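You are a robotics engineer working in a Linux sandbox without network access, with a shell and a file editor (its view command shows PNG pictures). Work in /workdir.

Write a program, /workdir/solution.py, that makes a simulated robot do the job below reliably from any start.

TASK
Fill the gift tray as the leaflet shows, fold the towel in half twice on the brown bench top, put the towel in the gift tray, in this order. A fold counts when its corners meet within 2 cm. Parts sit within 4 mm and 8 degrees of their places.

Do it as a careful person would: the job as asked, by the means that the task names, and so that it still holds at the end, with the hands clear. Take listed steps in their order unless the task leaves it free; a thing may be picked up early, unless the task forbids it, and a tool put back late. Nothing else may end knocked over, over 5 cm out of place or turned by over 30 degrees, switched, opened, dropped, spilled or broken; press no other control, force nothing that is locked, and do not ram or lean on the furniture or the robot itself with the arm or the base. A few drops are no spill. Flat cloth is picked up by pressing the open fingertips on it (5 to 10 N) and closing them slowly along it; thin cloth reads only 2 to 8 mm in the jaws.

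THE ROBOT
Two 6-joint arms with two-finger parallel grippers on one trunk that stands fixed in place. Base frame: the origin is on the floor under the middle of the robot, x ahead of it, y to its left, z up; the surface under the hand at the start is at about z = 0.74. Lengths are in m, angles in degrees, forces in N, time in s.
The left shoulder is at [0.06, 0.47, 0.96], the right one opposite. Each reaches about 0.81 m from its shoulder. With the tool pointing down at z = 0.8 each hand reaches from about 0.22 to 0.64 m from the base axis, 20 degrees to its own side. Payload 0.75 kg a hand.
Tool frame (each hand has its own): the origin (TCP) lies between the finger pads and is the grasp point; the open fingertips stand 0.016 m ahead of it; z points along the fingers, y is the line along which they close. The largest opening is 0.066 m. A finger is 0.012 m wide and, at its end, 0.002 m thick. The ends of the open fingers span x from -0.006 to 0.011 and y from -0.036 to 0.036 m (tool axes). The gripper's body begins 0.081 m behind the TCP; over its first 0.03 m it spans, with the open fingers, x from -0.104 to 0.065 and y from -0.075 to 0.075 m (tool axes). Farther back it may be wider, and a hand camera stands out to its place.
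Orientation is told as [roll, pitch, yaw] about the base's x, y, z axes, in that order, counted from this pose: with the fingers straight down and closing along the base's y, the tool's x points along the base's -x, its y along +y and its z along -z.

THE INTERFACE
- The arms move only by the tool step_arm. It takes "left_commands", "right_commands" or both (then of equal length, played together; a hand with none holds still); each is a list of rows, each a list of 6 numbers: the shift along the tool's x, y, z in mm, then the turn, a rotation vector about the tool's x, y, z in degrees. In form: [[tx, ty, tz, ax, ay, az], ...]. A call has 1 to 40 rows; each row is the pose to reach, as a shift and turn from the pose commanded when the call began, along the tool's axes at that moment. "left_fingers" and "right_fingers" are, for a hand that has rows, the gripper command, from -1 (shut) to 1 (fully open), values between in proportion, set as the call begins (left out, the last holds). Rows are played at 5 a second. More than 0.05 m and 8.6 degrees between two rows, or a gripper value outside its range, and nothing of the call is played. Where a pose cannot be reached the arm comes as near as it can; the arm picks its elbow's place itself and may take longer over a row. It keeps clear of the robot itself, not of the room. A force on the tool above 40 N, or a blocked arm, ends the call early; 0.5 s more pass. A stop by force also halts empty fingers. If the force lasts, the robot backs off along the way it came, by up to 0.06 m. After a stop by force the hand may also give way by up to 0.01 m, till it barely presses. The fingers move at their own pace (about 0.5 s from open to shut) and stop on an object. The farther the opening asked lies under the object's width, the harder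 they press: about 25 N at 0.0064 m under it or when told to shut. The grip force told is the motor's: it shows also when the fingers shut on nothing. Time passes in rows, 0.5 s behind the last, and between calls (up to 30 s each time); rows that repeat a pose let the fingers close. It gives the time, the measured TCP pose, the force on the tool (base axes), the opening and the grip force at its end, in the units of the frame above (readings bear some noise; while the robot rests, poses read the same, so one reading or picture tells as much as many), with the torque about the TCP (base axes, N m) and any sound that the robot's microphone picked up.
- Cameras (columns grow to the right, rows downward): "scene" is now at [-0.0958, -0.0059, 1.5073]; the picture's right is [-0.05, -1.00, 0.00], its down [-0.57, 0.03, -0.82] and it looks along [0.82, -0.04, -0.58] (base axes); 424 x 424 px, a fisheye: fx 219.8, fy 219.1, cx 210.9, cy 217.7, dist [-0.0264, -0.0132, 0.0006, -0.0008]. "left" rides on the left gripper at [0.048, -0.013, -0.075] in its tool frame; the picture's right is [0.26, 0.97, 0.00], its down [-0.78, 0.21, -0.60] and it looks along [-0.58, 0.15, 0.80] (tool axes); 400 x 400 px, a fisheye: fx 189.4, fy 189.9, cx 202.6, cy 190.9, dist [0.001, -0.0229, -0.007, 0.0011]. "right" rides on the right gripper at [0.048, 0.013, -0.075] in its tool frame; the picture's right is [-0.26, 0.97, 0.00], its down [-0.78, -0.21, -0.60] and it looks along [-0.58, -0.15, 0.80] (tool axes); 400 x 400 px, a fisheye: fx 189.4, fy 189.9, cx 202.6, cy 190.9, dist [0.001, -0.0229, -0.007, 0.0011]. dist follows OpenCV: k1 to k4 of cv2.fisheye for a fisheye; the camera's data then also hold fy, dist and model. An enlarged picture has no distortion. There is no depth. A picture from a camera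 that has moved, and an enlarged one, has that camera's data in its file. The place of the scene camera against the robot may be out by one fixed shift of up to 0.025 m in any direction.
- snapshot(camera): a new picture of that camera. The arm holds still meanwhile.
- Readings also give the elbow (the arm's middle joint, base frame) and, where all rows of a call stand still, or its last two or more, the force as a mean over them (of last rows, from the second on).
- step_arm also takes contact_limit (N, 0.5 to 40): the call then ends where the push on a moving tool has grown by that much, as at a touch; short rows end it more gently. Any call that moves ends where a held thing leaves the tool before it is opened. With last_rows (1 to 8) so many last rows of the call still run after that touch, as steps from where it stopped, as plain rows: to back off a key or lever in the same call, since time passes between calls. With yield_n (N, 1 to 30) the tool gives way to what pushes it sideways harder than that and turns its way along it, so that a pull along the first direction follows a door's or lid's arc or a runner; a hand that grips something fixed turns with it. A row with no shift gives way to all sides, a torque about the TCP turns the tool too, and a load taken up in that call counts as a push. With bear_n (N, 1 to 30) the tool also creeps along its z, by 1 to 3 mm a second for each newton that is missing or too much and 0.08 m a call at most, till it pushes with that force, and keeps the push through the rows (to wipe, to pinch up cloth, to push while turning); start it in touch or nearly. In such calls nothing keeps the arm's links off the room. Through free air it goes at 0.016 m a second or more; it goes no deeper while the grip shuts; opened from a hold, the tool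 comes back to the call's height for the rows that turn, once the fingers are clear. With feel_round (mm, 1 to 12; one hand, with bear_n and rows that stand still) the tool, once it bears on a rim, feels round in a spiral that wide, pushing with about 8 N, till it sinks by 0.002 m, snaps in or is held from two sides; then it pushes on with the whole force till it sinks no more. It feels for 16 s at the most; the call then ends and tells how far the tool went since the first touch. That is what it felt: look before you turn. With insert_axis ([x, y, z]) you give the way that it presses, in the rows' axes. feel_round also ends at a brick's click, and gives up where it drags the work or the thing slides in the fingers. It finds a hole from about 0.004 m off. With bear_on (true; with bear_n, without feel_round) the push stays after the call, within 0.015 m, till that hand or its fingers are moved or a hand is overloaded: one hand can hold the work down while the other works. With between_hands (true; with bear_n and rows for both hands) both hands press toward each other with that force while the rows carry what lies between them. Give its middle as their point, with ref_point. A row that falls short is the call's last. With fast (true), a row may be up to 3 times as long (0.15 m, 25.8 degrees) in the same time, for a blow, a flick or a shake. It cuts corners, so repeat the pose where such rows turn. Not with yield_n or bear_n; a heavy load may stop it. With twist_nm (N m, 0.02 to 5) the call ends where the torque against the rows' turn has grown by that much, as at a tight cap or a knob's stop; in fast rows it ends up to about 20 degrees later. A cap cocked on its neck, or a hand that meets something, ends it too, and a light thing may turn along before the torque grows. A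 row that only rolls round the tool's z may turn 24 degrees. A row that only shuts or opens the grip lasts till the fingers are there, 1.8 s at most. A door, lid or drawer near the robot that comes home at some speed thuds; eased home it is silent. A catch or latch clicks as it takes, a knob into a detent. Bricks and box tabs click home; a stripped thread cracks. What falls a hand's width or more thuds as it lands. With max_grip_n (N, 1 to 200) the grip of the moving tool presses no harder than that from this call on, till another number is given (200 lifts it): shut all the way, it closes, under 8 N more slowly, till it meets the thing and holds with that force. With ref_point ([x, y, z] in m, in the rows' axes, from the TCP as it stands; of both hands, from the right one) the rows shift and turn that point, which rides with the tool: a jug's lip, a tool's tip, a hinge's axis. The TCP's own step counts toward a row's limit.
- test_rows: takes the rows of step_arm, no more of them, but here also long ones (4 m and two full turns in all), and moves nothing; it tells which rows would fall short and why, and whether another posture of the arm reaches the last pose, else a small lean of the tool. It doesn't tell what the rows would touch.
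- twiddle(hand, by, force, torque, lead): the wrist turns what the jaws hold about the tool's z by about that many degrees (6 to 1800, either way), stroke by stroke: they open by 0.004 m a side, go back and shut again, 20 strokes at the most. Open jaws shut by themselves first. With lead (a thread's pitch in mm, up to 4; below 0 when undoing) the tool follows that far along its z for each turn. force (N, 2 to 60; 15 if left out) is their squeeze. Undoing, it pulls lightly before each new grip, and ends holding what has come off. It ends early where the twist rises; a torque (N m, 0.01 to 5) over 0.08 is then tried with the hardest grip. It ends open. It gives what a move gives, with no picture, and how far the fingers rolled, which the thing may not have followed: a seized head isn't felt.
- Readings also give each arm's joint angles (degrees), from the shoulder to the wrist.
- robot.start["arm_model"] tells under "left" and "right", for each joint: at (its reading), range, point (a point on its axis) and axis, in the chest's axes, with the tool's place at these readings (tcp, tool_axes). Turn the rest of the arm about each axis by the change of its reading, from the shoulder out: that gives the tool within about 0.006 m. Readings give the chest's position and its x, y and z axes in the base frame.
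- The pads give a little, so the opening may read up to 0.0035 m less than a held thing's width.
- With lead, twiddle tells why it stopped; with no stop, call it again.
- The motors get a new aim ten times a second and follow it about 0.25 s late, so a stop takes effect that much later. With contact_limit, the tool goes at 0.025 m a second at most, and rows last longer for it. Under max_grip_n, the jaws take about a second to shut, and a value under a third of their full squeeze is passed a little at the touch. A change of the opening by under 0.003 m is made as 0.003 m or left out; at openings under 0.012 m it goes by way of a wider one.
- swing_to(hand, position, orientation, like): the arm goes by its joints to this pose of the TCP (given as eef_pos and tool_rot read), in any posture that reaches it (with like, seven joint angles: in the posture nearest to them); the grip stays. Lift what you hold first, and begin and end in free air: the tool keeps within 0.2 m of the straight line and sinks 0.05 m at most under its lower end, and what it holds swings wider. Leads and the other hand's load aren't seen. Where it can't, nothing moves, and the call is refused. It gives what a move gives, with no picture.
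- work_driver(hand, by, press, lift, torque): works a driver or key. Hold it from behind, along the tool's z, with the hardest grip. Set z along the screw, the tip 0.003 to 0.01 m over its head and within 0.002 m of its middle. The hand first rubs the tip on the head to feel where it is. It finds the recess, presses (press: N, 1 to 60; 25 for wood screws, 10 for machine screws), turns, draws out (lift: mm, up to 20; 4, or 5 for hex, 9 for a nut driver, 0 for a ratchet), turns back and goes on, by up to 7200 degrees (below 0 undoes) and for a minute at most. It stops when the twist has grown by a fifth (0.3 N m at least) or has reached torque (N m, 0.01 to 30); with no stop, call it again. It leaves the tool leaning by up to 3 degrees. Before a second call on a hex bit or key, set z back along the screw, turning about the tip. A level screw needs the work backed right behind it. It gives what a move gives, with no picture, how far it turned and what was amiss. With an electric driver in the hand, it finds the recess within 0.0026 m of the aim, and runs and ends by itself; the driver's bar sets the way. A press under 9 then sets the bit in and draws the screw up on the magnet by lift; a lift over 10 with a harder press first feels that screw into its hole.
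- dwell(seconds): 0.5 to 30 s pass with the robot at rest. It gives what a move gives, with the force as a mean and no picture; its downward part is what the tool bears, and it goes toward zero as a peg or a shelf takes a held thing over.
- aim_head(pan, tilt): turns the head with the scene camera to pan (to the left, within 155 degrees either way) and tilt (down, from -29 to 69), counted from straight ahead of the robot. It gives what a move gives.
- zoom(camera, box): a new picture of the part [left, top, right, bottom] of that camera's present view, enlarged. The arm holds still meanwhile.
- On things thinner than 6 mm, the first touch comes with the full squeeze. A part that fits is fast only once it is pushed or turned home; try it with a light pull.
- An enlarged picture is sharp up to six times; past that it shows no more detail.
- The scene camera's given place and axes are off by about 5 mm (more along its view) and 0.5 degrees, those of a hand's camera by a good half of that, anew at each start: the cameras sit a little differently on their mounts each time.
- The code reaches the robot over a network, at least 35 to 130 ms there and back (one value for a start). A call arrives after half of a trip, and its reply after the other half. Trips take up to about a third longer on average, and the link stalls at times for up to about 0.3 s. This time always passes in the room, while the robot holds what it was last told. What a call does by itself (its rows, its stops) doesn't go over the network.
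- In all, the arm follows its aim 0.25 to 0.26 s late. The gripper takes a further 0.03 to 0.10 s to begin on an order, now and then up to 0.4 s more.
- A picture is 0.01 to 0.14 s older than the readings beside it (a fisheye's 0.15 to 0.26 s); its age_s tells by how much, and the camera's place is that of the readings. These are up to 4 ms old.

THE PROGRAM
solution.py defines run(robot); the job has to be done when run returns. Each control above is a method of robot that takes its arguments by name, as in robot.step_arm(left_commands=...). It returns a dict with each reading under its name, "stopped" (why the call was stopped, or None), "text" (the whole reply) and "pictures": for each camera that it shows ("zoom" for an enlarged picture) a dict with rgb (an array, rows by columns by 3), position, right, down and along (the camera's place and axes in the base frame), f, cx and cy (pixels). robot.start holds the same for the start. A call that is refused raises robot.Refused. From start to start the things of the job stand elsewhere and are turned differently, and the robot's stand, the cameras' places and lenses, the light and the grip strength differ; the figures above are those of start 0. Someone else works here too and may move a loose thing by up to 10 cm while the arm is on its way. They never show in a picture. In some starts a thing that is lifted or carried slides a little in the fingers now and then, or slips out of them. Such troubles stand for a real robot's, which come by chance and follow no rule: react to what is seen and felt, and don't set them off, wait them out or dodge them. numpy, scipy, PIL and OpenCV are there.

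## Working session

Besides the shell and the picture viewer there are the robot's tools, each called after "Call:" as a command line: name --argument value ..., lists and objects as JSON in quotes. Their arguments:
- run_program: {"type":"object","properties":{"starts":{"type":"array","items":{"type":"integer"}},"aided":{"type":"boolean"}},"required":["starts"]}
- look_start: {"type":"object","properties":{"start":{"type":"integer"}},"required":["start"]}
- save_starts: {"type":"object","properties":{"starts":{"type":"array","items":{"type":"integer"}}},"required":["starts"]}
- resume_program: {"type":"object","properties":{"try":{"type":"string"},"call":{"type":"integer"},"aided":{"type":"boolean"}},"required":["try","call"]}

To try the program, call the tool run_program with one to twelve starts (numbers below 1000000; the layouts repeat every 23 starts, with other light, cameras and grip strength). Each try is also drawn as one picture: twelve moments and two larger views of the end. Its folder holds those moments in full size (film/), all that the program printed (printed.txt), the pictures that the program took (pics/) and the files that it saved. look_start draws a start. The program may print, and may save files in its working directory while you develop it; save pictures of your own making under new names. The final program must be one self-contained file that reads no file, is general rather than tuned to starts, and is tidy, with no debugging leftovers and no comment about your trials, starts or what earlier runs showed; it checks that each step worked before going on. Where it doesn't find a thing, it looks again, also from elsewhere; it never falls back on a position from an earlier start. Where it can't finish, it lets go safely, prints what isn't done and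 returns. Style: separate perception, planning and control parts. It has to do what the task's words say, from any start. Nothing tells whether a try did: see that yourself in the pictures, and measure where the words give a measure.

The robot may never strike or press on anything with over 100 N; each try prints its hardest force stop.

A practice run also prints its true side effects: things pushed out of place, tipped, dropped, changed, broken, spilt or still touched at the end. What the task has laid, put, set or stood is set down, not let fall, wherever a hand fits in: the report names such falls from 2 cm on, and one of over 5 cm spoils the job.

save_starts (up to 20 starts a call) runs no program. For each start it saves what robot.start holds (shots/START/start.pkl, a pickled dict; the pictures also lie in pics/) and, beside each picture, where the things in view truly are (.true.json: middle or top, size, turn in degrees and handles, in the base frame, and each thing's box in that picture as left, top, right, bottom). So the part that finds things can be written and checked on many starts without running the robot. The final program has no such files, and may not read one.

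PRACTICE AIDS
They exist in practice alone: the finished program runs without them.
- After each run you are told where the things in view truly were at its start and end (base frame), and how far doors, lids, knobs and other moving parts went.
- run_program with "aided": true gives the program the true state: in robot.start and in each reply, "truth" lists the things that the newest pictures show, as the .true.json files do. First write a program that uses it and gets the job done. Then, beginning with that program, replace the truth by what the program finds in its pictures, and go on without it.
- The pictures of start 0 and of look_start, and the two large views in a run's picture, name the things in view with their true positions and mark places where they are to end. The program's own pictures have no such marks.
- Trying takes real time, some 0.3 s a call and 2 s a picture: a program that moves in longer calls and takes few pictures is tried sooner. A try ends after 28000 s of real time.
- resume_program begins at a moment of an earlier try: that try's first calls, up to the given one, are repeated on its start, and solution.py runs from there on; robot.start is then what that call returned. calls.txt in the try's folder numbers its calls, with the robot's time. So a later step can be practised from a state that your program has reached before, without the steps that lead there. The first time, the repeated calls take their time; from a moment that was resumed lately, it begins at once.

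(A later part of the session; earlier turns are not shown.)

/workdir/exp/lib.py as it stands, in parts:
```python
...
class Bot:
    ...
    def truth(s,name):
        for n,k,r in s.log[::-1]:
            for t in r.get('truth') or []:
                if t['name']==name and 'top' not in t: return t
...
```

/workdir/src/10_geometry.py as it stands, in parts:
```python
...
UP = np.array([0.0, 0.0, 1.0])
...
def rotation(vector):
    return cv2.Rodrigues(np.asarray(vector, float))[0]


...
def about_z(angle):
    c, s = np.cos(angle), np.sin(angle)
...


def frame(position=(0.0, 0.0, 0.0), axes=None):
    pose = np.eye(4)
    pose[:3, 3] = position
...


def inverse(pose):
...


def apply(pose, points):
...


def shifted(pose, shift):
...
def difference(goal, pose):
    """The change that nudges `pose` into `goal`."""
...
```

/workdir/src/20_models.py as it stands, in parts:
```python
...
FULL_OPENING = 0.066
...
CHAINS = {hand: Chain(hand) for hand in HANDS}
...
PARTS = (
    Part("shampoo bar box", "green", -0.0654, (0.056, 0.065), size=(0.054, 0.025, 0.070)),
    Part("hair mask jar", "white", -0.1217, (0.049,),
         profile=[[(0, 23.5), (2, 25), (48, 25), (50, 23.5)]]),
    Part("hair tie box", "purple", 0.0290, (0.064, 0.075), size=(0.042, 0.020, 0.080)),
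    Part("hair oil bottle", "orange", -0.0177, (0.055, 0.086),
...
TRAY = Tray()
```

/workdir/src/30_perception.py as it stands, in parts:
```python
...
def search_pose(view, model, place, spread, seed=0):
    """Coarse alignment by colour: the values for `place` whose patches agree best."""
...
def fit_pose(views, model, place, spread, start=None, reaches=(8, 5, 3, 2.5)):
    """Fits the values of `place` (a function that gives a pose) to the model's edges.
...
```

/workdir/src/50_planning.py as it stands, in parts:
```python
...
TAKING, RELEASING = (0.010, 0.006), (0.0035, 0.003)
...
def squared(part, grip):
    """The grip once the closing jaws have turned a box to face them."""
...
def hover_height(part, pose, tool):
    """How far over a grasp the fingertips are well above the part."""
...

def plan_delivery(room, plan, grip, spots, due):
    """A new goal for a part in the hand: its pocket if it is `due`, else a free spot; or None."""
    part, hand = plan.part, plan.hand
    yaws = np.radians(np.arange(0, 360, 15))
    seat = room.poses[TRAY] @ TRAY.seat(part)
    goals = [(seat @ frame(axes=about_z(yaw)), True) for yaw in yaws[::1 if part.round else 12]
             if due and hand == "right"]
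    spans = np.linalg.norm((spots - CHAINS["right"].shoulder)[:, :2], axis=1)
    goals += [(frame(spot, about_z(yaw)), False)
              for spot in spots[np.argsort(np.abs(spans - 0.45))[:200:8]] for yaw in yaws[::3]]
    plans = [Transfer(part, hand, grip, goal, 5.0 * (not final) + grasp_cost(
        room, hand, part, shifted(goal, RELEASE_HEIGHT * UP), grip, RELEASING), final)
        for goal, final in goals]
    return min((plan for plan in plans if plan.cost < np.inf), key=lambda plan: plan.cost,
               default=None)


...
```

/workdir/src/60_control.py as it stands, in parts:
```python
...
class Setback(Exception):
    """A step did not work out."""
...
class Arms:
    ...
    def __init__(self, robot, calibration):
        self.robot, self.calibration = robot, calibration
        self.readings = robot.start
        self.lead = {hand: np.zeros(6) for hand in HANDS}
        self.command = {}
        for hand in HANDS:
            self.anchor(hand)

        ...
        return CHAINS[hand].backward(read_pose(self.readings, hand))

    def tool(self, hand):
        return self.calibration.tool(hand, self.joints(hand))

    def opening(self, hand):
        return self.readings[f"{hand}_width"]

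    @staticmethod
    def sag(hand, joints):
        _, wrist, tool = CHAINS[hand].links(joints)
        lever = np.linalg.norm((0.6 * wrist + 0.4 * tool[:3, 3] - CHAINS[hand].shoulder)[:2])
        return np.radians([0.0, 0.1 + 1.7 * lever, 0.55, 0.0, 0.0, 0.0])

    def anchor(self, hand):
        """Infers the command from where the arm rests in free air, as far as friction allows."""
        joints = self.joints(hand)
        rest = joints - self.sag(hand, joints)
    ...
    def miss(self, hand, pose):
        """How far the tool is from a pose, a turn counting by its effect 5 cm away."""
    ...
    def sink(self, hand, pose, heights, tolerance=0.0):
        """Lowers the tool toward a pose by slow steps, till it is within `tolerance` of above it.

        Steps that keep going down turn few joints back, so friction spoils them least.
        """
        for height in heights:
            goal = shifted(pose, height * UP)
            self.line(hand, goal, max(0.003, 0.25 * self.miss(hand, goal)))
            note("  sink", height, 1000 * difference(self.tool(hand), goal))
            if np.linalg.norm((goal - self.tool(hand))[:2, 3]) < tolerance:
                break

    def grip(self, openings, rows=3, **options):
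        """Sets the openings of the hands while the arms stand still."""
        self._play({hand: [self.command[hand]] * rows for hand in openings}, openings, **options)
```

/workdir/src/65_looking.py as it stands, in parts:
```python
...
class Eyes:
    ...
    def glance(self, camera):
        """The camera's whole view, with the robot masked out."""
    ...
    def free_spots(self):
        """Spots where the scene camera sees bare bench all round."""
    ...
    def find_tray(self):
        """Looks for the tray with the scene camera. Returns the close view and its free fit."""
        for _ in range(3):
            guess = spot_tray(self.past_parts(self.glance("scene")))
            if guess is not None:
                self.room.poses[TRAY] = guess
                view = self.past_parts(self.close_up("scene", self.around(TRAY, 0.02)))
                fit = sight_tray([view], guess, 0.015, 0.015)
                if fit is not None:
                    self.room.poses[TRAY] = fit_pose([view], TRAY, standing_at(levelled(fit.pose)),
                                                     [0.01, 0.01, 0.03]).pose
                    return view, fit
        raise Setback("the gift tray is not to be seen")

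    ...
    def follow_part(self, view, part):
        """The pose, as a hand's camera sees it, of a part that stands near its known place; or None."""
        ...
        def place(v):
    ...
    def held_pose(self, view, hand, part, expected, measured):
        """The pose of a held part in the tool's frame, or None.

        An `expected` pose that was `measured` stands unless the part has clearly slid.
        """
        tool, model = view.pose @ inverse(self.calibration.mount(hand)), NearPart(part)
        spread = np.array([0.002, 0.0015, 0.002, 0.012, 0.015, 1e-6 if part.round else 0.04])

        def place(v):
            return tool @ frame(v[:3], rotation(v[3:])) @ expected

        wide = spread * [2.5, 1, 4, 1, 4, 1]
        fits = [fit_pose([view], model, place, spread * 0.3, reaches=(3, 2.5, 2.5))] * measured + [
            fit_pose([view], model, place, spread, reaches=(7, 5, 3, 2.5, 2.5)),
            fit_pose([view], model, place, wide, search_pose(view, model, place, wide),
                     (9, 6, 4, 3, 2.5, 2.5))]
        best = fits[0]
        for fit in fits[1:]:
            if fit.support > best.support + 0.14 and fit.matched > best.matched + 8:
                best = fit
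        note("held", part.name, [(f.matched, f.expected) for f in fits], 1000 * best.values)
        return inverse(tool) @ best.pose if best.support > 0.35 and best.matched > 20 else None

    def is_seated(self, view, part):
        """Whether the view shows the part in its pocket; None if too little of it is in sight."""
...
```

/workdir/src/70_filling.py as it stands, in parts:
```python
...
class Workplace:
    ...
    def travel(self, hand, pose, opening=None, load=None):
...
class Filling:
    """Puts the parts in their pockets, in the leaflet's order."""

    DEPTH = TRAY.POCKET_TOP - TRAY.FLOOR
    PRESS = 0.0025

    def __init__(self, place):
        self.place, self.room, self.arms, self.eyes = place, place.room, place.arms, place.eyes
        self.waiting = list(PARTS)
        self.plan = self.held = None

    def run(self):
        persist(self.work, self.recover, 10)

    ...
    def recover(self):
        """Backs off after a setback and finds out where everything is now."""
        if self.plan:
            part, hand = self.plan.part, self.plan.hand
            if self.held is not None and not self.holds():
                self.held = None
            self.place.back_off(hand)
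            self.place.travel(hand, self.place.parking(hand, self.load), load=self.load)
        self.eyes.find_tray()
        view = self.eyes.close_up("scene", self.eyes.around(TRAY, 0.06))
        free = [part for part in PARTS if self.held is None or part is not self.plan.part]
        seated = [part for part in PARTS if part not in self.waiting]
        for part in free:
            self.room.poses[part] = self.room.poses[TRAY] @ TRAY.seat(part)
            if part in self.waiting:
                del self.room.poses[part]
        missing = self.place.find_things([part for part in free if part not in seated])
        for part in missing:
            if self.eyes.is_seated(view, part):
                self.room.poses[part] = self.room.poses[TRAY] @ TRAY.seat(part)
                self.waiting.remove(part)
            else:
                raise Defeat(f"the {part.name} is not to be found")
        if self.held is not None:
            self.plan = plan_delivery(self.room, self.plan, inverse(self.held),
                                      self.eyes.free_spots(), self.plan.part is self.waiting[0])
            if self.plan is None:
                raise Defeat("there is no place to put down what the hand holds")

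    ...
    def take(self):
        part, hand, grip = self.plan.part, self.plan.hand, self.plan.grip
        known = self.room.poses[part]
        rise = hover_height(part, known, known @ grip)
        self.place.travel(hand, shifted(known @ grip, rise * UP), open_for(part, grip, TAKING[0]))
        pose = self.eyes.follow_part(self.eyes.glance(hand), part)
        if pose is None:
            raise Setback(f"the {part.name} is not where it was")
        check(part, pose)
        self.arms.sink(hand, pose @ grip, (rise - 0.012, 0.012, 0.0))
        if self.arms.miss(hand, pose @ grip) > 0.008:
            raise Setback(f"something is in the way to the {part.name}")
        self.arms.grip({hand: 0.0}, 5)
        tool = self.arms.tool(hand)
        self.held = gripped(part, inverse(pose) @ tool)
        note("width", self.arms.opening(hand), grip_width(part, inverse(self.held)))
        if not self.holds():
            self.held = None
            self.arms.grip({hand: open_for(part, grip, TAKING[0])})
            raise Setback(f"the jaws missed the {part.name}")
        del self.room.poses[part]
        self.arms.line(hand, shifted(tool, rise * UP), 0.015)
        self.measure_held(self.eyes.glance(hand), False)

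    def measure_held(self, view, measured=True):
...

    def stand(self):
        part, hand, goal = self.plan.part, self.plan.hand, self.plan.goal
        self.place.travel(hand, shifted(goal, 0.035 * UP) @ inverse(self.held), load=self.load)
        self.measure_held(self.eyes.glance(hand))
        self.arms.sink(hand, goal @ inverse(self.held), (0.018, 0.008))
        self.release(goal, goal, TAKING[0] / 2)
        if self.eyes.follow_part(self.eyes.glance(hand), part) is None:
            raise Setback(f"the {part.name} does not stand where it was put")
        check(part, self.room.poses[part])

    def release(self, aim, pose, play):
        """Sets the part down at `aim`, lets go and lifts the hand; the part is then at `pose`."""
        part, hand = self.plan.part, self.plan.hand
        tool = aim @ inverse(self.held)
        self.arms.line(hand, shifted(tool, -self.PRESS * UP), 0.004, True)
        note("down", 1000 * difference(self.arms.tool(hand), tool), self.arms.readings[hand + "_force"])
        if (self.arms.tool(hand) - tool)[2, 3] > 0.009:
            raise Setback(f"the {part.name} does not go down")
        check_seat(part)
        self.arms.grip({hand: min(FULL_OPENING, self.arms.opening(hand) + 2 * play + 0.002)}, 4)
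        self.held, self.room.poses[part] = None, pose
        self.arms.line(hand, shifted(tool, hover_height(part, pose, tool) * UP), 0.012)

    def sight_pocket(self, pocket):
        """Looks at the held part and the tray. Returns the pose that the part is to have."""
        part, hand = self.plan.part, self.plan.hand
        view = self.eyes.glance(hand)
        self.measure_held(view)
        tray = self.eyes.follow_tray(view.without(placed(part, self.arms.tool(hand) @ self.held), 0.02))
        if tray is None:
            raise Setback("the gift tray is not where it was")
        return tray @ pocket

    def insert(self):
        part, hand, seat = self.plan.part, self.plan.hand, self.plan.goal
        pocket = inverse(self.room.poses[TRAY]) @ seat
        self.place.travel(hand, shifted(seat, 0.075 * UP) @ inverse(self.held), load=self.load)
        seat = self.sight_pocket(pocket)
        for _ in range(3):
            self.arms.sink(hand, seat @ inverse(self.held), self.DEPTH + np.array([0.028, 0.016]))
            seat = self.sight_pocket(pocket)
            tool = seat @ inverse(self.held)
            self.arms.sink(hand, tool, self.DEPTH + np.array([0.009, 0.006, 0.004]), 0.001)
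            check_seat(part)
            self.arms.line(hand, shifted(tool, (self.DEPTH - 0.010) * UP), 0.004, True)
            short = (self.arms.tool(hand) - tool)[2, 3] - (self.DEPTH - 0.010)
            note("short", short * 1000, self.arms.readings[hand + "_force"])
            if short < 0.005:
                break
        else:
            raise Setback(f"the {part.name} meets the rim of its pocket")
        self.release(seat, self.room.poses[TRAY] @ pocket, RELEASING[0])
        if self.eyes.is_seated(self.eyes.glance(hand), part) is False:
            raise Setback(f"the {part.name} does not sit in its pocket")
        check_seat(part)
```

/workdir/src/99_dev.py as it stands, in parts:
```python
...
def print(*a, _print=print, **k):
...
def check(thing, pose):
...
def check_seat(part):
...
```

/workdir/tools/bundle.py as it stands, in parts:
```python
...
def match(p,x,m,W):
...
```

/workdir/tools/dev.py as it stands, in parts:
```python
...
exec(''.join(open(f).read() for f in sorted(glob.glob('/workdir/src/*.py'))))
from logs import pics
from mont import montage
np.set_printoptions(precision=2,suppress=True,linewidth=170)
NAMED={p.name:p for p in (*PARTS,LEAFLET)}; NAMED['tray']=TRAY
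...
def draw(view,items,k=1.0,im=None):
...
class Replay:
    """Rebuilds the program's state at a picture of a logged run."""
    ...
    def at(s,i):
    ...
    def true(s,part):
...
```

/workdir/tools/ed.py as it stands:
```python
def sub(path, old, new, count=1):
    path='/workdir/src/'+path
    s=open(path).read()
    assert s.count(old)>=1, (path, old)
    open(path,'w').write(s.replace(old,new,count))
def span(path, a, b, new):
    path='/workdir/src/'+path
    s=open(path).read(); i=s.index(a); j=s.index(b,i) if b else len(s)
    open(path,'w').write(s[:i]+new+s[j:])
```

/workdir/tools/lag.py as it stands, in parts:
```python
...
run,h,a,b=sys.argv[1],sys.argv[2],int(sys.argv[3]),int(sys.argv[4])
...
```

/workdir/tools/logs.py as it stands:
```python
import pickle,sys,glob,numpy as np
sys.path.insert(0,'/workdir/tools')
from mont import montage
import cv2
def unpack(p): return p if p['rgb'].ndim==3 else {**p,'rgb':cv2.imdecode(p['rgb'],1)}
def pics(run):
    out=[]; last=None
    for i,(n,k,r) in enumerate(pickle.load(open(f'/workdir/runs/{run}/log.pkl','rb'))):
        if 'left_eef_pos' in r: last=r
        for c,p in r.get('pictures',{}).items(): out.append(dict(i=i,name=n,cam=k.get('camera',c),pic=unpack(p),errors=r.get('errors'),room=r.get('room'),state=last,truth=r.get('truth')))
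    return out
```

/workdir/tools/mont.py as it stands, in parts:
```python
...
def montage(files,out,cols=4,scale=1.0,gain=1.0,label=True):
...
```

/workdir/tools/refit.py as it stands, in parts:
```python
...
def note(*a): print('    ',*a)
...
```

```bash
cd /workdir && sed -i 's|^from logs import pics|del print\ndef note(*a): print("    ",*[round(float(x),4) if isinstance(x,(float,np.floating)) else x for x in a])\nfrom logs import pics|; s/precision=2/precision=1/' tools/dev.py && sed -i '/^def note/d' tools/refit.py && python3 tools/refit.py 009_start2 009_start3 009_start5 2>&1 | cut -c1-150 | paste - - | sed 's/  */ /g; s/shampoo bar //' | head -42
```

```text
 follow box 131 157 [ 2.2 1. -0.5 -3.8 -3.5 38.4]	34 truth-est [-1.4 1.7 0.5]
 held box [(81, 92), (81, 92)] [ -0.1 0.1 -1.1 -1.2 -6.3 -10.3]	40 truth-est [-0.4 2. -0.6] tilt 0.7 1
 held box [(81, 92), (76, 92), (98, 113)] [-0.2 0.1 0.2 -0.6 0.4 0.1]	42 truth-est [1.2 2.9 1.7] tilt 0.6 1
 held box [(87, 93), (89, 93), (88, 93)] [ 0. 0. 0.1 -0.7 -0.3 0. ]	45 truth-est [1.1 3.1 1.9] tilt 0.3 0
 follow hair mask jar 127 127 [ 1.5 -0. 0.8 1. 2.7 0. ]	54 truth-est [-1.9 2.5 -0.8]
 held hair mask jar [(91, 93), (91, 92)] [-0.2 0.1 -0.9 -0.3 1.9 0. ]	60 truth-est [-0.7 2.6 -1.5] tilt 1.2 1
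 held hair mask jar [(67, 93), (92, 95), (93, 95)] [ 0.9 0. 2.4 0.4 -5.7 -0. ]	62 truth-est [0.9 3.6 0.7] tilt 1.5 2
 held hair mask jar [(91, 95), (92, 95), (91, 95)] [-0. -0. -0. 0.2 -0.2 -0. ]	65 truth-est [0.7 4. 0.1] tilt 0.6 0
 follow hair tie box 90 148 [ 2. -0.6 -0.3 -1.4 -9. -43.6]	75 truth-est [-2.7 3. 0.3]
 follow conditioner bottle 149 174 [-1.4 -1.4 1.4 -0.8 -0.1 0. ]	37 truth-est [ 2.7 -0.9 -1.4]
 held conditioner bottle [(104, 134), (110, 135)] [ 0.8 -0.8 -1.1 2.3 -6.8 -0. ]	43 truth-est [ 3.5 -1.3 -1.6] tilt 1.5 2
 held conditioner bottle [(103, 135), (110, 135), (71, 149)] [-0. -0.2 -0.1 -1.5 0.5 0. ]	45 truth-est [ 0.6 -3.8 -2.5] tilt 1.5 2
 follow conditioner bottle 153 172 [ 3.3 -3.4 1.7 -3.6 1.9 0. ]	51 truth-est [-0.5 -1.8 -1.7]
 follow box 134 149 [ -1.7 -1.6 -3. 0.2 7.2 -16.4]	56 truth-est [ 2. -0.2 3. ]
 held box [(59, 75), (68, 73)] [ -3.9 -0.9 4.3 9.5 -34.4 11.2]	62 truth-est [3.8 3.4 2.4] tilt 3.3 2
 held box [(12, 38), (67, 74), (39, 41)] [ -1. 1.3 3.1 -7.7 4.2 -16.9]	64 truth-est [-2.7 -0.9 1.5] tilt 9.9 5
 held box [(64, 73), (67, 73), (67, 73)] [-0. -0.7 0.1 2.8 -0.1 -4.8]	67 truth-est [-2.2 -0.4 2.7] tilt 6.6 2
 held box [(40, 73), (19, 41), (26, 41)] [ 0.1 0.4 0. -0.3 0. 8.9]	82 truth-est [-8.2 -1. 1.2] tilt 2.3 18
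 held box [(40, 73), (21, 41), (22, 43)] [ 0. 0.2 -0. 0. 0. 3.8]	85 truth-est [-8.7 -0.5 0.1] tilt 10.0 11
 held box [(6, 41), (59, 77), (31, 41)] [ 1. 0.6 2.5 -3.5 2.8 -36.3]	90 truth-est [-7.3 -3. 2.8] tilt 10.8 11
 held box [(56, 77), (58, 77), (61, 77)] [-0. 0.2 -0.1 -1.4 0.2 0. ]	95 truth-est [-6.7 -3.9 2.6] tilt 13.3 10
 follow hair mist bottle 111 133 [-1.6 -1.1 -0.2 2.2 2.5 0. ]	37 truth-est [-2.4 -0.6 0.2]
 held hair mist bottle [(80, 85), (75, 87)] [-0.6 0.3 -0.6 1.9 -1.1 -0. ]	43 truth-est [-2.4 -0.3 -0.8] tilt 1.2 1
 held hair mist bottle [(76, 84), (78, 84), (77, 84)] [ 0.1 -0.1 -0. 0.4 0.3 -0. ]	45 truth-est [-2.3 -0.2 -0.1] tilt 1.5 1
 follow hair mist bottle 130 133 [ 1.3 0.2 -0.4 -2. 1.2 0. ]	51 truth-est [-2.3 -0.3 0.4]
 follow box 155 157 [ -2.7 -2.1 -1.3 -0.2 -4.1 -30.4]	54 truth-est [-2.6 -0.5 1.3]
 held box [(93, 95), (68, 119)] [-1.8 0.7 -0.6 3.2 -4.4 33.7]	60 truth-est [-2.7 0.1 0. ] tilt 0.5 1
 held box [(95, 95), (95, 95), (95, 95)] [-0.1 -0.1 -0.2 0.3 1. -0.4]	62 truth-est [-3.1 0.4 0. ] tilt 1.2 1
 follow box 154 157 [ 0.6 3.6 -1.2 -1.5 0.4 -9.9]	68 truth-est [-2.6 -0.6 1.2]
 held box [(107, 114), (106, 114)] [-0.6 0.4 0.1 4.3 3.4 3. ]	78 truth-est [-1. -0.3 0.5] tilt 0.3 0
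 held box [(74, 114), (99, 113), (97, 108)] [ 0.8 0.4 -0.7 -17.1 -3.1 17.1]	80 truth-est [-0.9 0.2 -0.2] tilt 0.9 0
 held box [(87, 114), (74, 114), (95, 110)] [ -0.4 -0.4 0.3 2.2 -0.4 -12.1]	83 truth-est [-1.3 -0.3 0.3] tilt 0.4 1
```

```bash
cd /workdir && cat > tools/inhand.py <<'EOF'
exec(open('/workdir/tools/dev.py').read())
import re,os
for run in sys.argv[1:]:
    R=Replay(run)
    f=f'/workdir/runs/{run}/notes.txt'; f=f if os.path.exists(f) else f'/workdir/runs/{run}/printed.txt'
    for line in open(f):
        m=re.match(r'\[(\d+) \d+s\] (held|PLAN) (.*?) (\d|\[|left|right)',line)
        if not m: continue
        i,kind,part=int(m[1]),m[2],NAMED[m[3]]
        if kind=='PLAN': hand=m[4]; print(); print(run,part.name,hand,end=': '); continue
        R.at(i); tool=R.place.arms.tool(hand); t=R.truth[part.name]
        print(i,apply(inverse(tool),t['centre'])*1000,t.get('tilt'),round(np.degrees(np.arccos(-tool[2,2])),1),end=' | ')
print(t)
EOF
python3 tools/inhand.py 009_start2 009_start3 009_start5 | grep -v ': $'
```

```text
009_start2 shampoo bar box right: 40 [ 0.5  0.6 23.6] 1 0.8 | 42 [-0.7 -1.  21.5] 1 0.5 | 45 [-0.9 -0.9 21.3] 0 0.3 | 
009_start2 hair mask jar right: 60 [ 7.3  2.5 27.2] 1 9.4 | 62 [ 6.5  2.9 27.9] 2 11.6 | 65 [ 6.6  3.3 28.4] 0 9.6 | 
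009_start3 conditioner bottle left: 43 [10.7  0.7 16.4] 2 38.0 | 45 [11.7  1.4 16.8] 2 38.7 | 
009_start3 shampoo bar box right: 62 [-6.1  2.3 29.8] 2 19.6 | 64 [-8.1 -0.3 33.2] 5 12.4 | 67 [-8.3 -0.5 32.3] 2 15.6 | 82 [-3.  -0.5 35.9] 18 19.9 | 85 [-2.6 -0.3 36. ] 11 12.2 | 90 [-2.3 -1.8 35.6] 11 11.3 | 95 [-2.8 -2.2 35.3] 10 9.3 | 
009_start5 hair mist bottle right: 43 [15.7  1.8 20.2] 1 28.7 | 45 [14.4  2.4 20. ] 1 31.2 | 
009_start5 shampoo bar box right: 60 [22.2  1.6 23.5] 1 39.3 | 62 [21.6 -1.2 23.8] 1 39.8 | 
009_start5 shampoo bar box right: 78 [ 3.3  1.4 24.8] 0 0.4 | 80 [ 4.2  2.1 24.8] 0 0.3 | 83 [ 4.3  2.  24.5] 1 1.0 | {'name': 'shampoo bar box', 'centre': [0.461, -0.264, 0.819], 'size': [0.054, 0.025, 0.07], 'yaw': 84.0, 'tilt': 1, 'foot_top_z': [0.783, 0.854]}
```

```bash
cd /workdir && python3 - <<'EOF'
exec(open('/workdir/tools/ed.py').read())
span('65_looking.py','''        spread = np.array([0.002, 0.0015, 0.002, 0.012, 0.015''','''        best = fits[0]''','''        spread = np.array([0.0015, 0.0015, 0.0015, 0.012, 0.012, 1e-6 if part.round else 0.04, 0.003])

        def place(v):
            return shifted(tool @ frame(v[:3], rotation(v[3:6])) @ expected, -v[6] * UP)

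        wide = spread * [2, 1, 1, 1, 1.5, 1, 3]
        fits = [fit_pose([view], model, place, spread * 0.3, reaches=(3, 2.5, 2.5))] * measured + [
            fit_pose([view], model, place, spread, reaches=(7, 5, 3, 2.5, 2.5)),
            fit_pose([view], model, place, wide, search_pose(view, model, place, wide),
                     (9, 6, 4, 3, 2.5, 2.5))]
''')
sub('60_control.py','''    def grip(self, openings''','''    def feel_down(self, hand, pose, heights):
        """Goes on from `sink` by short steps till something bears the tool; returns its height."""
        for height in heights:
            self.line(hand, shifted(pose, height * UP), 0.003, touching=True)
            reached = (self.tool(hand) - pose)[2, 3]
            note("  feel", height, 1000 * difference(self.tool(hand), pose), self.push(hand), self.drag)
            if self.push(hand) > self.drag + 4.5 or reached > height + 0.006:
                break
        return reached

    def grip(self, openings''')
sub('60_control.py','''        for height in heights:
            goal = shifted(pose, height * UP)
            self.line(hand, goal, max(0.003, 0.25 * self.miss(hand, goal)))
''','''        self.drag = 0.0
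        for height in heights:
            goal = shifted(pose, height * UP)
            self.line(hand, goal, max(0.002, 0.2 * self.miss(hand, goal)))
            self.drag = max(self.drag, self.push(hand))
''')
sub('60_control.py','''    @staticmethod
    def sag(''','''    def push(self, hand):
        """The upward force on the tool; the joints' friction shows in it too."""
        return self.readings[f"{hand}_force"][2]

    @staticmethod
    def sag(''')
sub('60_control.py','''        self.command = {}
''','''        self.command, self.drag = {}, 0.0
''')
span('70_filling.py','    def stand(self):','    def sight_pocket(','''    def stand(self):
        part, hand, goal = self.plan.part, self.plan.hand, self.plan.goal
        self.place.travel(hand, shifted(goal, 0.045 * UP) @ inverse(self.held), load=self.load)
        self.measure_held(self.eyes.glance(hand))
        tool = goal @ inverse(self.held)
        self.arms.sink(hand, tool, (0.028, 0.016, 0.009))
        if self.arms.feel_down(hand, tool, (0.003, -0.002, -0.006, -0.010)) > 0.012:
            raise Setback(f"something is in the way of the {part.name}")
        self.release(goal, TAKING[0] / 2)
        if self.eyes.follow_part(self.eyes.glance(hand), part) is None:
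            raise Setback(f"the {part.name} does not stand where it was put")
        check(part, self.room.poses[part])

    def release(self, pose, play):
        """Lets go of the part, which stands at `pose`, and lifts the hand."""
        part, hand, tool = self.plan.part, self.plan.hand, self.arms.tool(self.plan.hand)
        check_seat(part)
        self.arms.grip({hand: min(FULL_OPENING, self.arms.opening(hand) + 2 * play + 0.002)}, 4)
        self.held, self.room.poses[part] = None, pose
        self.arms.line(hand, shifted(tool, hover_height(part, pose, tool) * UP), 0.012)

''')
span('70_filling.py','''        for _ in range(3):
            self.arms.sink(hand, seat @''','''        if self.eyes.is_seated(self.eyes.glance(hand), part) is False''','''        for _ in range(2):
            self.arms.sink(hand, seat @ inverse(self.held), self.DEPTH + np.array([0.03, 0.017]))
            tool = self.sight_pocket(pocket) @ inverse(self.held)
            self.arms.sink(hand, tool, self.DEPTH + np.array([0.010, 0.007, 0.005]), 0.001)
            check_seat(part)
            if self.arms.feel_down(hand, tool, (0.019, 0.013, 0.004, -0.002, -0.006, -0.010)) < 0.011:
                break
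        else:
            self.plan = dataclasses.replace(self.plan, final=False)
            raise Setback(f"the {part.name} meets the rim of its pocket")
        self.release(self.room.poses[TRAY] @ pocket, RELEASING[0])
''')
sub('70_filling.py','''    PRESS = 0.0025
''','')
sub('70_filling.py','''plan_delivery(self.room, self.plan, inverse(self.held),
                                      self.eyes.free_spots(), self.plan.part is self.waiting[0])''','''plan_delivery(self.room, self.plan, self.eyes.free_spots())''')
span('50_planning.py','def plan_delivery(','    spans = np.linalg.norm((spots - CHAINS["right"].shoulder)[:, :2], axis=1)\n    goals +=','''def plan_delivery(room, plan, spots):
    """A new goal for a part in the hand: its pocket if that was meant, else a free spot; or None."""
    part, hand, grip = plan.part, plan.hand, squared(plan.part, plan.grip)
    yaws = np.radians(np.arange(0, 360, 15))
    seat = room.poses[TRAY] @ TRAY.seat(part)
    goals = [(seat @ frame(axes=about_z(yaw)), True) for yaw in yaws[::1 if part.round else 12]
             if plan.final]
''')
sub('70_filling.py','''(rise - 0.012, 0.012, 0.0))''','''(rise - 0.015, 0.016, 0.006, 0.0))''')
EOF
sh build.sh;  python3 tools/refit.py 009_start3 2>&1 | cut -c1-150 | paste - - | sed 's/  */ /g; s/shampoo bar //' | head -8
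```

```text
1953 solution.py
 follow conditioner bottle 149 174 [-1.4 -1.4 1.4 -0.8 -0.1 0. ]	37 truth-est [ 2.7 -0.9 -1.4]
 held conditioner bottle [(103, 134), (106, 134)] [ 0.8 -0.7 -0.7 3.2 -3.7 -0. -0.3]	43 truth-est [ 3.4 -1.3 -1.7] tilt 1.7 2
 held conditioner bottle [(104, 135), (109, 135), (74, 150)] [ 0.1 -0.2 -0.1 -1.6 0.5 0. -0.2]	45 truth-est [ 0.7 -3.8 -2.6] tilt 1.6 2
 follow conditioner bottle 153 172 [ 3.3 -3.4 1.7 -3.6 1.9 0. ]	51 truth-est [-0.5 -1.8 -1.7]
 follow box 134 149 [ -1.7 -1.6 -3. 0.2 7.2 -16.4]	56 truth-est [ 2. -0.2 3. ]
 held box [(60, 75), (66, 74)] [-2.2 0.1 0.2 1.2 2.6 15.4 3.7]	62 truth-est [2.6 2.2 1.6] tilt 1.5 2
 held box [(22, 39), (73, 75), (72, 76)] [ -0.8 0.3 0.6 -2.3 3.1 -19.7 3.1]	64 truth-est [-1.7 -0.8 1.4] tilt 7.9 5
 held box [(56, 74), (68, 74), (68, 74)] [-0. -0.5 0. 13.3 -0.9 1.2 0.2]	67 truth-est [-1.2 0. 2.6] tilt 4.6 2
```

Call:
run_program --starts '[2,3,5,7]' --aided true

```text
start 2: the program ran to its end; ended at 338 s after 188 calls; force stops 0; side effects: none; picture: runs/010_start2/film.png
truly, at the start (base frame, m): gift tray middle [0.449, -0.286, 0.76], turned 91.0 degrees; hair mask jar middle [0.4, -0.053, 0.765], turned 105.0 degrees; shampoo bar box middle [0.33, -0.08, 0.775], turned -94.0 degrees; hair oil bottle middle [0.508, -0.047, 0.785], turned -54.0 degrees; hair tie box middle [0.509, 0.024, 0.78], turned 73.0 degrees; hair mist bottle middle [0.579, -0.033, 0.789], turned -60.0 degrees; conditioner bottle middle [0.283, 0.023, 0.799], turned -172.0 degrees; towel middle [0.404, 0.303, 0.757], its own corners [[0.321, 0.422, 0.743], [0.415, 0.323, 0.743], [0.549, 0.191, 0.743], [0.3, 0.17, 0.743]], 36% lying open; brown bench top top [0.605, 0.02, 0.74], turned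 -90.0 degrees; gift tray top [0.449, -0.253, 0.744], turned 91.0 degrees
truly, at the end (base frame, m): gift tray middle [0.451, -0.285, 0.76], turned 91.0 degrees; hair mask jar middle [0.575, -0.372, 0.769], turned 90.0 degrees; shampoo bar box middle [0.518, -0.372, 0.779], turned -89.0 degrees; hair oil bottle middle [0.47, -0.373, 0.789], turned -100.0 degrees; hair tie box middle [0.423, -0.374, 0.784], turned 91.0 degrees; hair mist bottle middle [0.378, -0.374, 0.793], turned -134.0 degrees; conditioner bottle middle [0.325, -0.375, 0.803], turned 144.0 degrees; towel middle [0.404, 0.303, 0.757], its own corners [[0.321, 0.422, 0.743], [0.415, 0.323, 0.743], [0.549, 0.191, 0.743], [0.3, 0.17, 0.743]], 36% lying open; brown bench top top [0.605, 0.02, 0.74], turned -90.0 degrees; gift tray top [0.451, -0.252, 0.744], turned 91.0 degrees; sun fluid box middle [0.535, -0.82, 0.789], turned -75.0 degrees; wide lock lid middle [0.45, -0.895, 0.757], turned -99.0 degrees
Setback: the hair mist bottle does not sit in its pocket.

start 3: the program ran to its end; ended at 432 s after 229 calls; force stops 0; side effects: none; picture: runs/010_start3/film.png
truly, at the start (base frame, m): gift tray middle [0.514, -0.3, 0.76], turned 5.0 degrees; hair mask jar middle [0.325, -0.06, 0.765], turned 24.0 degrees; shampoo bar box middle [0.459, 0.03, 0.775], turned 87.0 degrees; hair oil bottle middle [0.49, -0.068, 0.785], turned 140.0 degrees; hair tie box middle [0.415, -0.057, 0.78], turned -67.0 degrees; hair mist bottle middle [0.596, -0.05, 0.789], turned -71.0 degrees; conditioner bottle middle [0.604, 0.024, 0.799], turned 5.0 degrees; towel middle [0.453, 0.331, 0.757], its own corners [[0.343, 0.429, 0.743], [0.461, 0.357, 0.743], [0.618, 0.245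, 0.743], [0.375, 0.184, 0.743]], 37% lying open; brown bench top top [0.655, 0.07, 0.74], turned -90.0 degrees; gift tray top [0.547, -0.298, 0.744], turned 5.0 degrees
truly, at the end (base frame, m): gift tray middle [0.514, -0.299, 0.76], turned 5.0 degrees; hair mask jar middle [0.436, -0.428, 0.769], turned 29.0 degrees; shampoo bar box middle [0.431, -0.372, 0.779], turned -176.0 degrees; hair oil bottle middle [0.428, -0.324, 0.789], turned 175.0 degrees; hair tie box middle [0.424, -0.277, 0.784], turned -175.0 degrees; hair mist bottle middle [0.421, -0.231, 0.793], turned -22.0 degrees; conditioner bottle middle [0.417, -0.18, 0.803], turned -62.0 degrees; towel middle [0.453, 0.331, 0.757], its own corners [[0.343, 0.429, 0.743], [0.461, 0.357, 0.743], [0.618, 0.245, 0.743], [0.375, 0.184, 0.743]], 37% lying open; brown bench top top [0.655, 0.07, 0.74], turned -90.0 degrees; gift tray top [0.547, -0.297, 0.744], turned 5.0 degrees; wide lock lid middle [0.5, -0.845, 0.757], turned -99.0 degrees; sun fluid box middle [0.585, -0.77, 0.789], turned -75.0 degrees
Setback: the arm stopped: stopped in row 7 (left hand): the held thing left the tool; the commanded pose is now the measured one.
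Setback: the hair mist bottle does not sit in its pocket.

start 5: the program ran to its end; ended at 502 s after 297 calls; force stops 0; side effects: none; picture: runs/010_start5/film.png
truly, at the start (base frame, m): gift tray middle [0.513, -0.36, 0.76], turned -97.0 degrees; hair mask jar middle [0.302, -0.076, 0.765], turned 32.0 degrees; shampoo bar box middle [0.615, -0.071, 0.775], turned 171.0 degrees; hair oil bottle middle [0.308, 0.063, 0.785], turned -99.0 degrees; hair tie box middle [0.566, -0.183, 0.78], turned 177.0 degrees; hair mist bottle middle [0.558, -0.02, 0.789], turned -61.0 degrees; conditioner bottle middle [0.439, -0.046, 0.799], turned -15.0 degrees; towel middle [0.461, 0.293, 0.759], its own corners [[0.336, 0.363, 0.743], [0.461, 0.31, 0.743], [0.623, 0.232, 0.743], [0.39, 0.14, 0.743]], 35% lying open; brown bench top top [0.605, 0.02, 0.74], turned -90.0 degrees; gift tray top [0.509, -0.392, 0.744], turned -97.0 degrees
truly, at the end (base frame, m): gift tray middle [0.516, -0.358, 0.76], turned -97.0 degrees; hair mask jar middle [0.408, -0.254, 0.769], turned 24.0 degrees; shampoo bar box middle [0.462, -0.262, 0.779], turned 83.0 degrees; hair oil bottle middle [0.511, -0.268, 0.789], turned -165.0 degrees; hair tie box middle [0.558, -0.275, 0.784], turned -98.0 degrees; hair mist bottle middle [0.603, -0.279, 0.793], turned -68.0 degrees; conditioner bottle middle [0.654, -0.286, 0.803], turned -52.0 degrees; towel middle [0.461, 0.293, 0.759], its own corners [[0.336, 0.363, 0.743], [0.461, 0.31, 0.743], [0.623, 0.232, 0.743], [0.39, 0.14, 0.743]], 35% lying open; brown bench top top [0.605, 0.02, 0.74], turned -90.0 degrees; gift tray top [0.512, -0.39, 0.744], turned -97.0 degrees; sun fluid box middle [0.535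, -0.82, 0.789], turned -75.0 degrees; wide lock lid middle [0.45, -0.895, 0.757], turned -99.0 degrees
Setback: the shampoo bar box is not in the hand as it was.
Setback: the shampoo bar box meets the rim of its pocket.
Setback: the hair mist bottle does not sit in its pocket.

start 7: the program ran to its end; ended at 390 s after 213 calls; force stops 0; side effects: none; picture: runs/010_start7/film.png
truly, at the start (base frame, m): gift tray middle [0.491, -0.361, 0.76], turned 92.0 degrees; hair mask jar middle [0.285, -0.173, 0.765], turned 172.0 degrees; shampoo bar box middle [0.525, -0.011, 0.775], turned -5.0 degrees; hair oil bottle middle [0.431, 0.008, 0.785], turned -104.0 degrees; hair tie box middle [0.51, -0.147, 0.78], turned -41.0 degrees; hair mist bottle middle [0.614, -0.089, 0.789], turned -109.0 degrees; conditioner bottle middle [0.623, -0.163, 0.799], turned 27.0 degrees; towel middle [0.433, 0.261, 0.757], its own corners [[0.295, 0.322, 0.743], [0.431, 0.282, 0.743], [0.604, 0.21, 0.743], [0.375, 0.106, 0.743]], 36% lying open; brown bench top top [0.605, 0.02, 0.74], turned -90.0 degrees; gift tray top [0.49, -0.328, 0.744], turned 92.0 degrees
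truly, at the end (base frame, m): gift tray middle [0.493, -0.361, 0.76], turned 92.0 degrees; hair mask jar middle [0.619, -0.444, 0.769], turned -157.0 degrees; shampoo bar box middle [0.561, -0.446, 0.779], turned 92.0 degrees; hair oil bottle middle [0.515, -0.448, 0.789], turned -148.0 degrees; hair tie box middle [0.467, -0.45, 0.784], turned -88.0 degrees; hair mist bottle middle [0.422, -0.452, 0.793], turned 178.0 degrees; conditioner bottle middle [0.37, -0.453, 0.803], turned -60.0 degrees; towel middle [0.433, 0.261, 0.757], its own corners [[0.295, 0.322, 0.743], [0.431, 0.282, 0.743], [0.604, 0.21, 0.743], [0.375, 0.106, 0.743]], 36% lying open; brown bench top top [0.605, 0.02, 0.74], turned -90.0 degrees; gift tray top [0.492, -0.328, 0.744], turned 92.0 degrees; sun fluid box middle [0.535, -0.82, 0.789], turned -75.0 degrees; wide lock lid middle [0.45, -0.895, 0.757], turned -99.0 degrees
Setback: something is in the way to the shampoo bar box.
Setback: the hair mist bottle does not sit in its pocket.
```

```bash
cd /workdir; for s in 2 3 5 7; do echo == $s; grep -B5 -A0 Setback runs/010_start$s/notes.txt | cut -c1-150 | grep -v '^--' | tail -19; tail -1 runs/010_start$s/notes.txt; done
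```

```text
== 2
[147 275s]   feel 0.013 [ 0.3  1.1 10.6 -3.1 -0.  11.2] 3.9 3.3
[148 277s]   feel 0.004 [-0.6  0.4  1.8  0.1  0.3  6.6] 1.4 3.3
[149 278s]   feel -0.002 [ 2.8  0.1 -0.4 -6.1 -7.1 15. ] 13.4 3.3
[149 278s]    true in seat hair mist bottle [ 0.3 -1.3  0. ]  tilt 2
[152 282s] seated hair mist bottle 26 81 [-0.1  0.3  0.2 -4.8 -3.5  0.5]
[152 282s] Setback: the hair mist bottle does not sit in its pocket.
[188 338s] real 624.4026 cpu 11.2775
== 3
[38 92s]   sink 0.056 [-0.3  0.2 -0.3  1.6  2.9 -5.3]
[39 94s]   sink 0.016 [  1.   -1.7  12.6 -13.6 -13.8  -0.5]
[40 96s]   sink 0.006 [ 1.1  1.  -2.4 -2.4  2.2  3.5]
[41 98s]   sink 0.0 [-0.1 -0.5 -0.7  0.  -2.8 -2.2]
[42 100s] width 0.0384 0.04
[43 102s] Setback: the arm stopped: stopped in row 7 (left hand): the held thing left the tool; the commanded pose is now the measured one.
[186 362s]   feel 0.013 [-0.2 -0.  11.6 -0.4 -1.5 -3.6] 4.3 4.3
[187 364s]   feel 0.004 [-0.   0.5  3.2  1.5 -0.1 -3.1] 4.1 4.3
[188 365s]   feel -0.002 [  0.7   0.5   0.4   6.9  -3.  -12.1] 11.2 4.3
[188 365s]    true in seat hair mist bottle [1.2 0.1 0. ]  tilt 1
[191 369s] seated hair mist bottle 25 81 [ 1.4  0.3 -0.5 -6.5  4.2  0.3]
[191 369s] Setback: the hair mist bottle does not sit in its pocket.
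[229 432s] real 791.1095 cpu 17.412
== 5
[94 191s]    true in seat shampoo bar box [-3.2  3.8 27. ] 1.0 tilt 2
[95 193s]   feel 0.019 [ 1.   2.  23.3  2.8 -9.2  1.6] 15.1 3.8
[96 195s]   sink 0.0542 [-1.5  0.4 -6.  -6.1 14.   2.9]
[97 197s]   sink 0.0412 [ 1.6 -0.6  3.9  3.5 -5.7 -2.6]
[98 197s] held shampoo bar box [(35, 112), (39, 113), (40, 111)] [-0.1  0.   0.   0.8  0.3 -1.6  0.1]
[98 197s] Setback: the shampoo bar box is not in the hand as it was.
[119 226s]   sink 0.0342 [-1.9 -0.9  0.3 -1.1  5.6  4. ]
[120 227s]   sink 0.0312 [ 1.3  0.4  0.4 -1.2 -1.4  5.7]
[121 228s]   sink 0.0292 [ 0.  -0.1 -1.4  0.5 -1.4  0.2]
[121 228s]    true in seat shampoo bar box [-2.2  4.  26. ] 2.0 tilt 3
[122 230s]   feel 0.019 [  2.    1.2  25.2   7.2 -12.   -1.8] 15.0 3.3
[122 230s] Setback: the shampoo bar box meets the rim of its pocket.
[255 436s]   feel 0.004 [-1.3 -0.7  2.  -3.2  3.5  4.8] 3.4 3.6
[256 437s]   feel -0.002 [ 0.6  0.7 -0.3  1.6 -2.6  1.7] 5.2 3.6
[257 438s]   feel -0.006 [ 1.6  0.6 -0.6  1.3 -9.8  1.3] 12.6 3.6
[257 438s]    true in seat hair mist bottle [-1.   1.9  0. ]  tilt 0
[260 442s] seated hair mist bottle 31 79 [-0.1  0.3  0.7 -2.4 -3.1  0.2]
[260 442s] Setback: the hair mist bottle does not sit in its pocket.
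[297 502s] real 963.9385 cpu 21.1395
== 7
[38 92s]    truth-est shampoo bar box [-0.5  1.5  2.3] -0.3 tilt 0
[39 94s]   sink 0.025 [-0.6 -1.4 -4.  -3.4  5.9 -1.9]
[40 95s]   sink 0.016 [ -1.5  -2.   -5.2 -10.    9.8   3.3]
[41 97s]   sink 0.006 [-0.3  0.2 -4.1 -6.6  6.2 -1.1]
[42 98s]   sink 0.0 [ -3.7  -2.2 -18.  -12.5  13.7   3. ]
[42 98s] Setback: something is in the way to the shampoo bar box.
[171 324s]   feel 0.013 [ 0.6 -0.4 12.8 -0.9 -6.2 -3.5] 5.0 4.0
[172 326s]   feel 0.004 [ 0.8 -0.5  3.9  0.1 -6.3 -1. ] 4.2 4.0
[173 327s]   feel -0.002 [ 1.2 -0.4  0.2 -5.4 -8.9  3.9] 11.6 4.0
[173 327s]    true in seat hair mist bottle [ 0.5 -0.7  0. ]  tilt 0
[176 331s] seated hair mist bottle 31 80 [ 0.4  0.1  0.8 -4.4 11.8  0.4]
[176 331s] Setback: the hair mist bottle does not sit in its pocket.
[213 389s] real 720.3705 cpu 14.1438
```

```bash
cd /workdir && sed -n '/^\[4[2-9] /p;/^\[5[0-9] /p' runs/010_start3/notes.txt | cut -c1-140 | head -16; echo; sed -n '/^\[8[0-9] /p;/^\[9[0-4] /p' runs/010_start5/notes.txt | cut -c1-150; python3 tools/lag.py 010_start7 right 36 42 | cut -c1-150
cat > /tmp/v.py <<'EOF'
exec(open('/workdir/tools/dev.py').read())
ims=[]
for run,idx,part in (('010_start5',(86,88,91,98),(0,0,0,0)),('010_start5',(260,),(4,)),('010_start7',(176,),(4,))):
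    R=Replay(run)
    for i,p in zip(idx,part):
        try: v=R.at(i)
        except IndexError: print('no',i); continue
        part=PARTS[p]
        im=draw(v,[(part,R.true(part))],2.0)
        ims.append(im[100:580,160:640])
montage(ims,'/workdir/view/a.png',3)
EOF
python3 /tmp/v.py
```

```text
[42 100s] width 0.0384 0.04
[43 102s] Setback: the arm stopped: stopped in row 7 (left hand): the held thing left the tool; the commanded pose is now the measured one.
[50 112s] found shampoo bar box 148 149 [458.2  31.8]
[50 112s] found hair mask jar 124 124 [323.5 -59.2]
[50 112s] found hair tie box 137 142 [413.5 -55.9]
[50 112s] found hair oil bottle 104 135 [489.1 -67.3]
[50 112s] found hair mist bottle 122 134 [595.3 -48.1]
[50 112s] found conditioner bottle 174 174 [599.5  23.3]
[51 112s] PLAN conditioner bottle left False 1.5834 40.0
[54 126s] follow conditioner bottle 153 173 [-0.7 -1.4  1.5 -1.7  0.3  0. ]
[54 126s]    truth-est conditioner bottle [ 2.2 -1.  -1.5]  tilt 0
[55 128s]   sink 0.056 [-2.6 -0.  -1.8  1.3  0.9 -1.9]
[56 130s]   sink 0.016 [-0.4  1.8  0.1 -1.3 -1.7 -2. ]
[57 132s]   sink 0.006 [1.  0.4 0.1 0.4 1.7 0.4]
[58 133s]   sink 0.0 [-0.3 -0.6 -0.5  2.1 -2.4  0.8]
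[59 135s] width 0.0384 0.04

[80 172s]   sink 0.03 [ -1.4  -3.1  -2.8 -12.6   6.9   1.7]
[81 174s]   sink 0.016 [-0.7 -0.3 -1.6 -6.   3.  -2.2]
[82 176s]   sink 0.006 [ 0.1 -0.1 -1.6 -4.8  3.5  1. ]
[83 177s]   sink 0.0 [-0.5 -0.8 -2.2 -3.6  4.3  0.7]
[84 179s] width 0.0241 0.025
[86 180s] held shampoo bar box [(104, 112), (104, 112)] [ 0.1  0.4 -0.   0.3  0.1 -8.  -0.2]
[86 180s]    truth-est shampoo bar box [-0.9 -0.2  0.7] -1.0 tilt 0
[88 183s] held shampoo bar box [(71, 113), (88, 112), (80, 111)] [  0.8   0.5  -0.2 -16.6   2.6  24.2  -0.7]
[88 183s]    truth-est shampoo bar box [-0.6 -0.1  0.2] 0.9 tilt 1
[88 183s] tray 437 456 [-0.1 -0.1  0.3  0.3  2.3  0.9]
[89 185s]   sink 0.0542 [-0.5 -0.7 -1.1 -3.4 -1.3  0.9]
[90 187s]   sink 0.0412 [-0.9 -0.9 -0.9 -2.  -1.6  2.1]
[91 187s] held shampoo bar box [(61, 112), (84, 112), (63, 111)] [  0.5   0.4  -0.2 -16.4  14.7   8.   -0.6]
[91 187s]    truth-est shampoo bar box [-0.1  1.5 -1.6] 1.6 tilt 1
[91 187s] tray 385 400 [-0.2 -0.2  0.2  0.4  2.2  0.2]
[92 189s]   sink 0.0342 [-0.9 -0.4 -2.5  0.2  8.4 -3.2]
[93 190s]   sink 0.0312 [-0.9 -1.1 -1.7 -0.1  3.2 -5.1]
[94 191s]   sink 0.0292 [ 0.8  1.  -2.  -0.1  1.5 -1.7]
[94 191s]    true in seat shampoo bar box [-3.2  3.8 27. ] 1.0 tilt 2
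36 step 40 90.7 q [ 40.  61.  32.  16.  70. 130.] dq [ 76.   79.  -76.4  14.8 -16.7 168. ] lag [ 0.1  0.8  2.   0.4 -0.9 -0.5] [3.1, 2.5, 5.0]
37 step 1 91.6 q [ 40.  61.  32.  16.  70. 130.] dq [ 0.  -0.   0.1  0.  -0.1 -0. ] lag [ 0.1  0.9  1.9  0.4 -0.8 -0.5] [0.4, 1.3, 4.3]
39 step 7 93.8 q [ 40.  65.  29.  15.  71. 130.] dq [-0.   3.7 -3.4 -0.9  1.   0.4] lag [ 0.2  0.6  1.7  0.1 -0.7 -0.2] [-20.2, -18.2, 0.7]
40 step 4 95.3 q [ 40.  65.  29.  15.  70. 130.] dq [ 0.   0.8  0.3 -0.  -0.6 -0.4] lag [ 0.2  0.2  2.5  0.3 -1.5 -0.4] [-15.7, -14.5, 3.3]
41 step 5 96.9 q [ 40.  67.  28.  15.  69. 130.] dq [ 0.1  1.2 -0.6 -0.  -0.9  0.1] lag [ 0.2 -0.4  3.9  0.6 -2.4 -0.9] [-17.8, -14.7, 2.8]
42 step 3 98.2 q [ 40.  67.  32.  16.  66. 129.] dq [ 0.   0.1  3.5  0.3 -2.9 -1. ] lag [-0.1 -1.1  2.1  0.5 -0.9 -0.5] [7.7, 7.9, -5.5]
```

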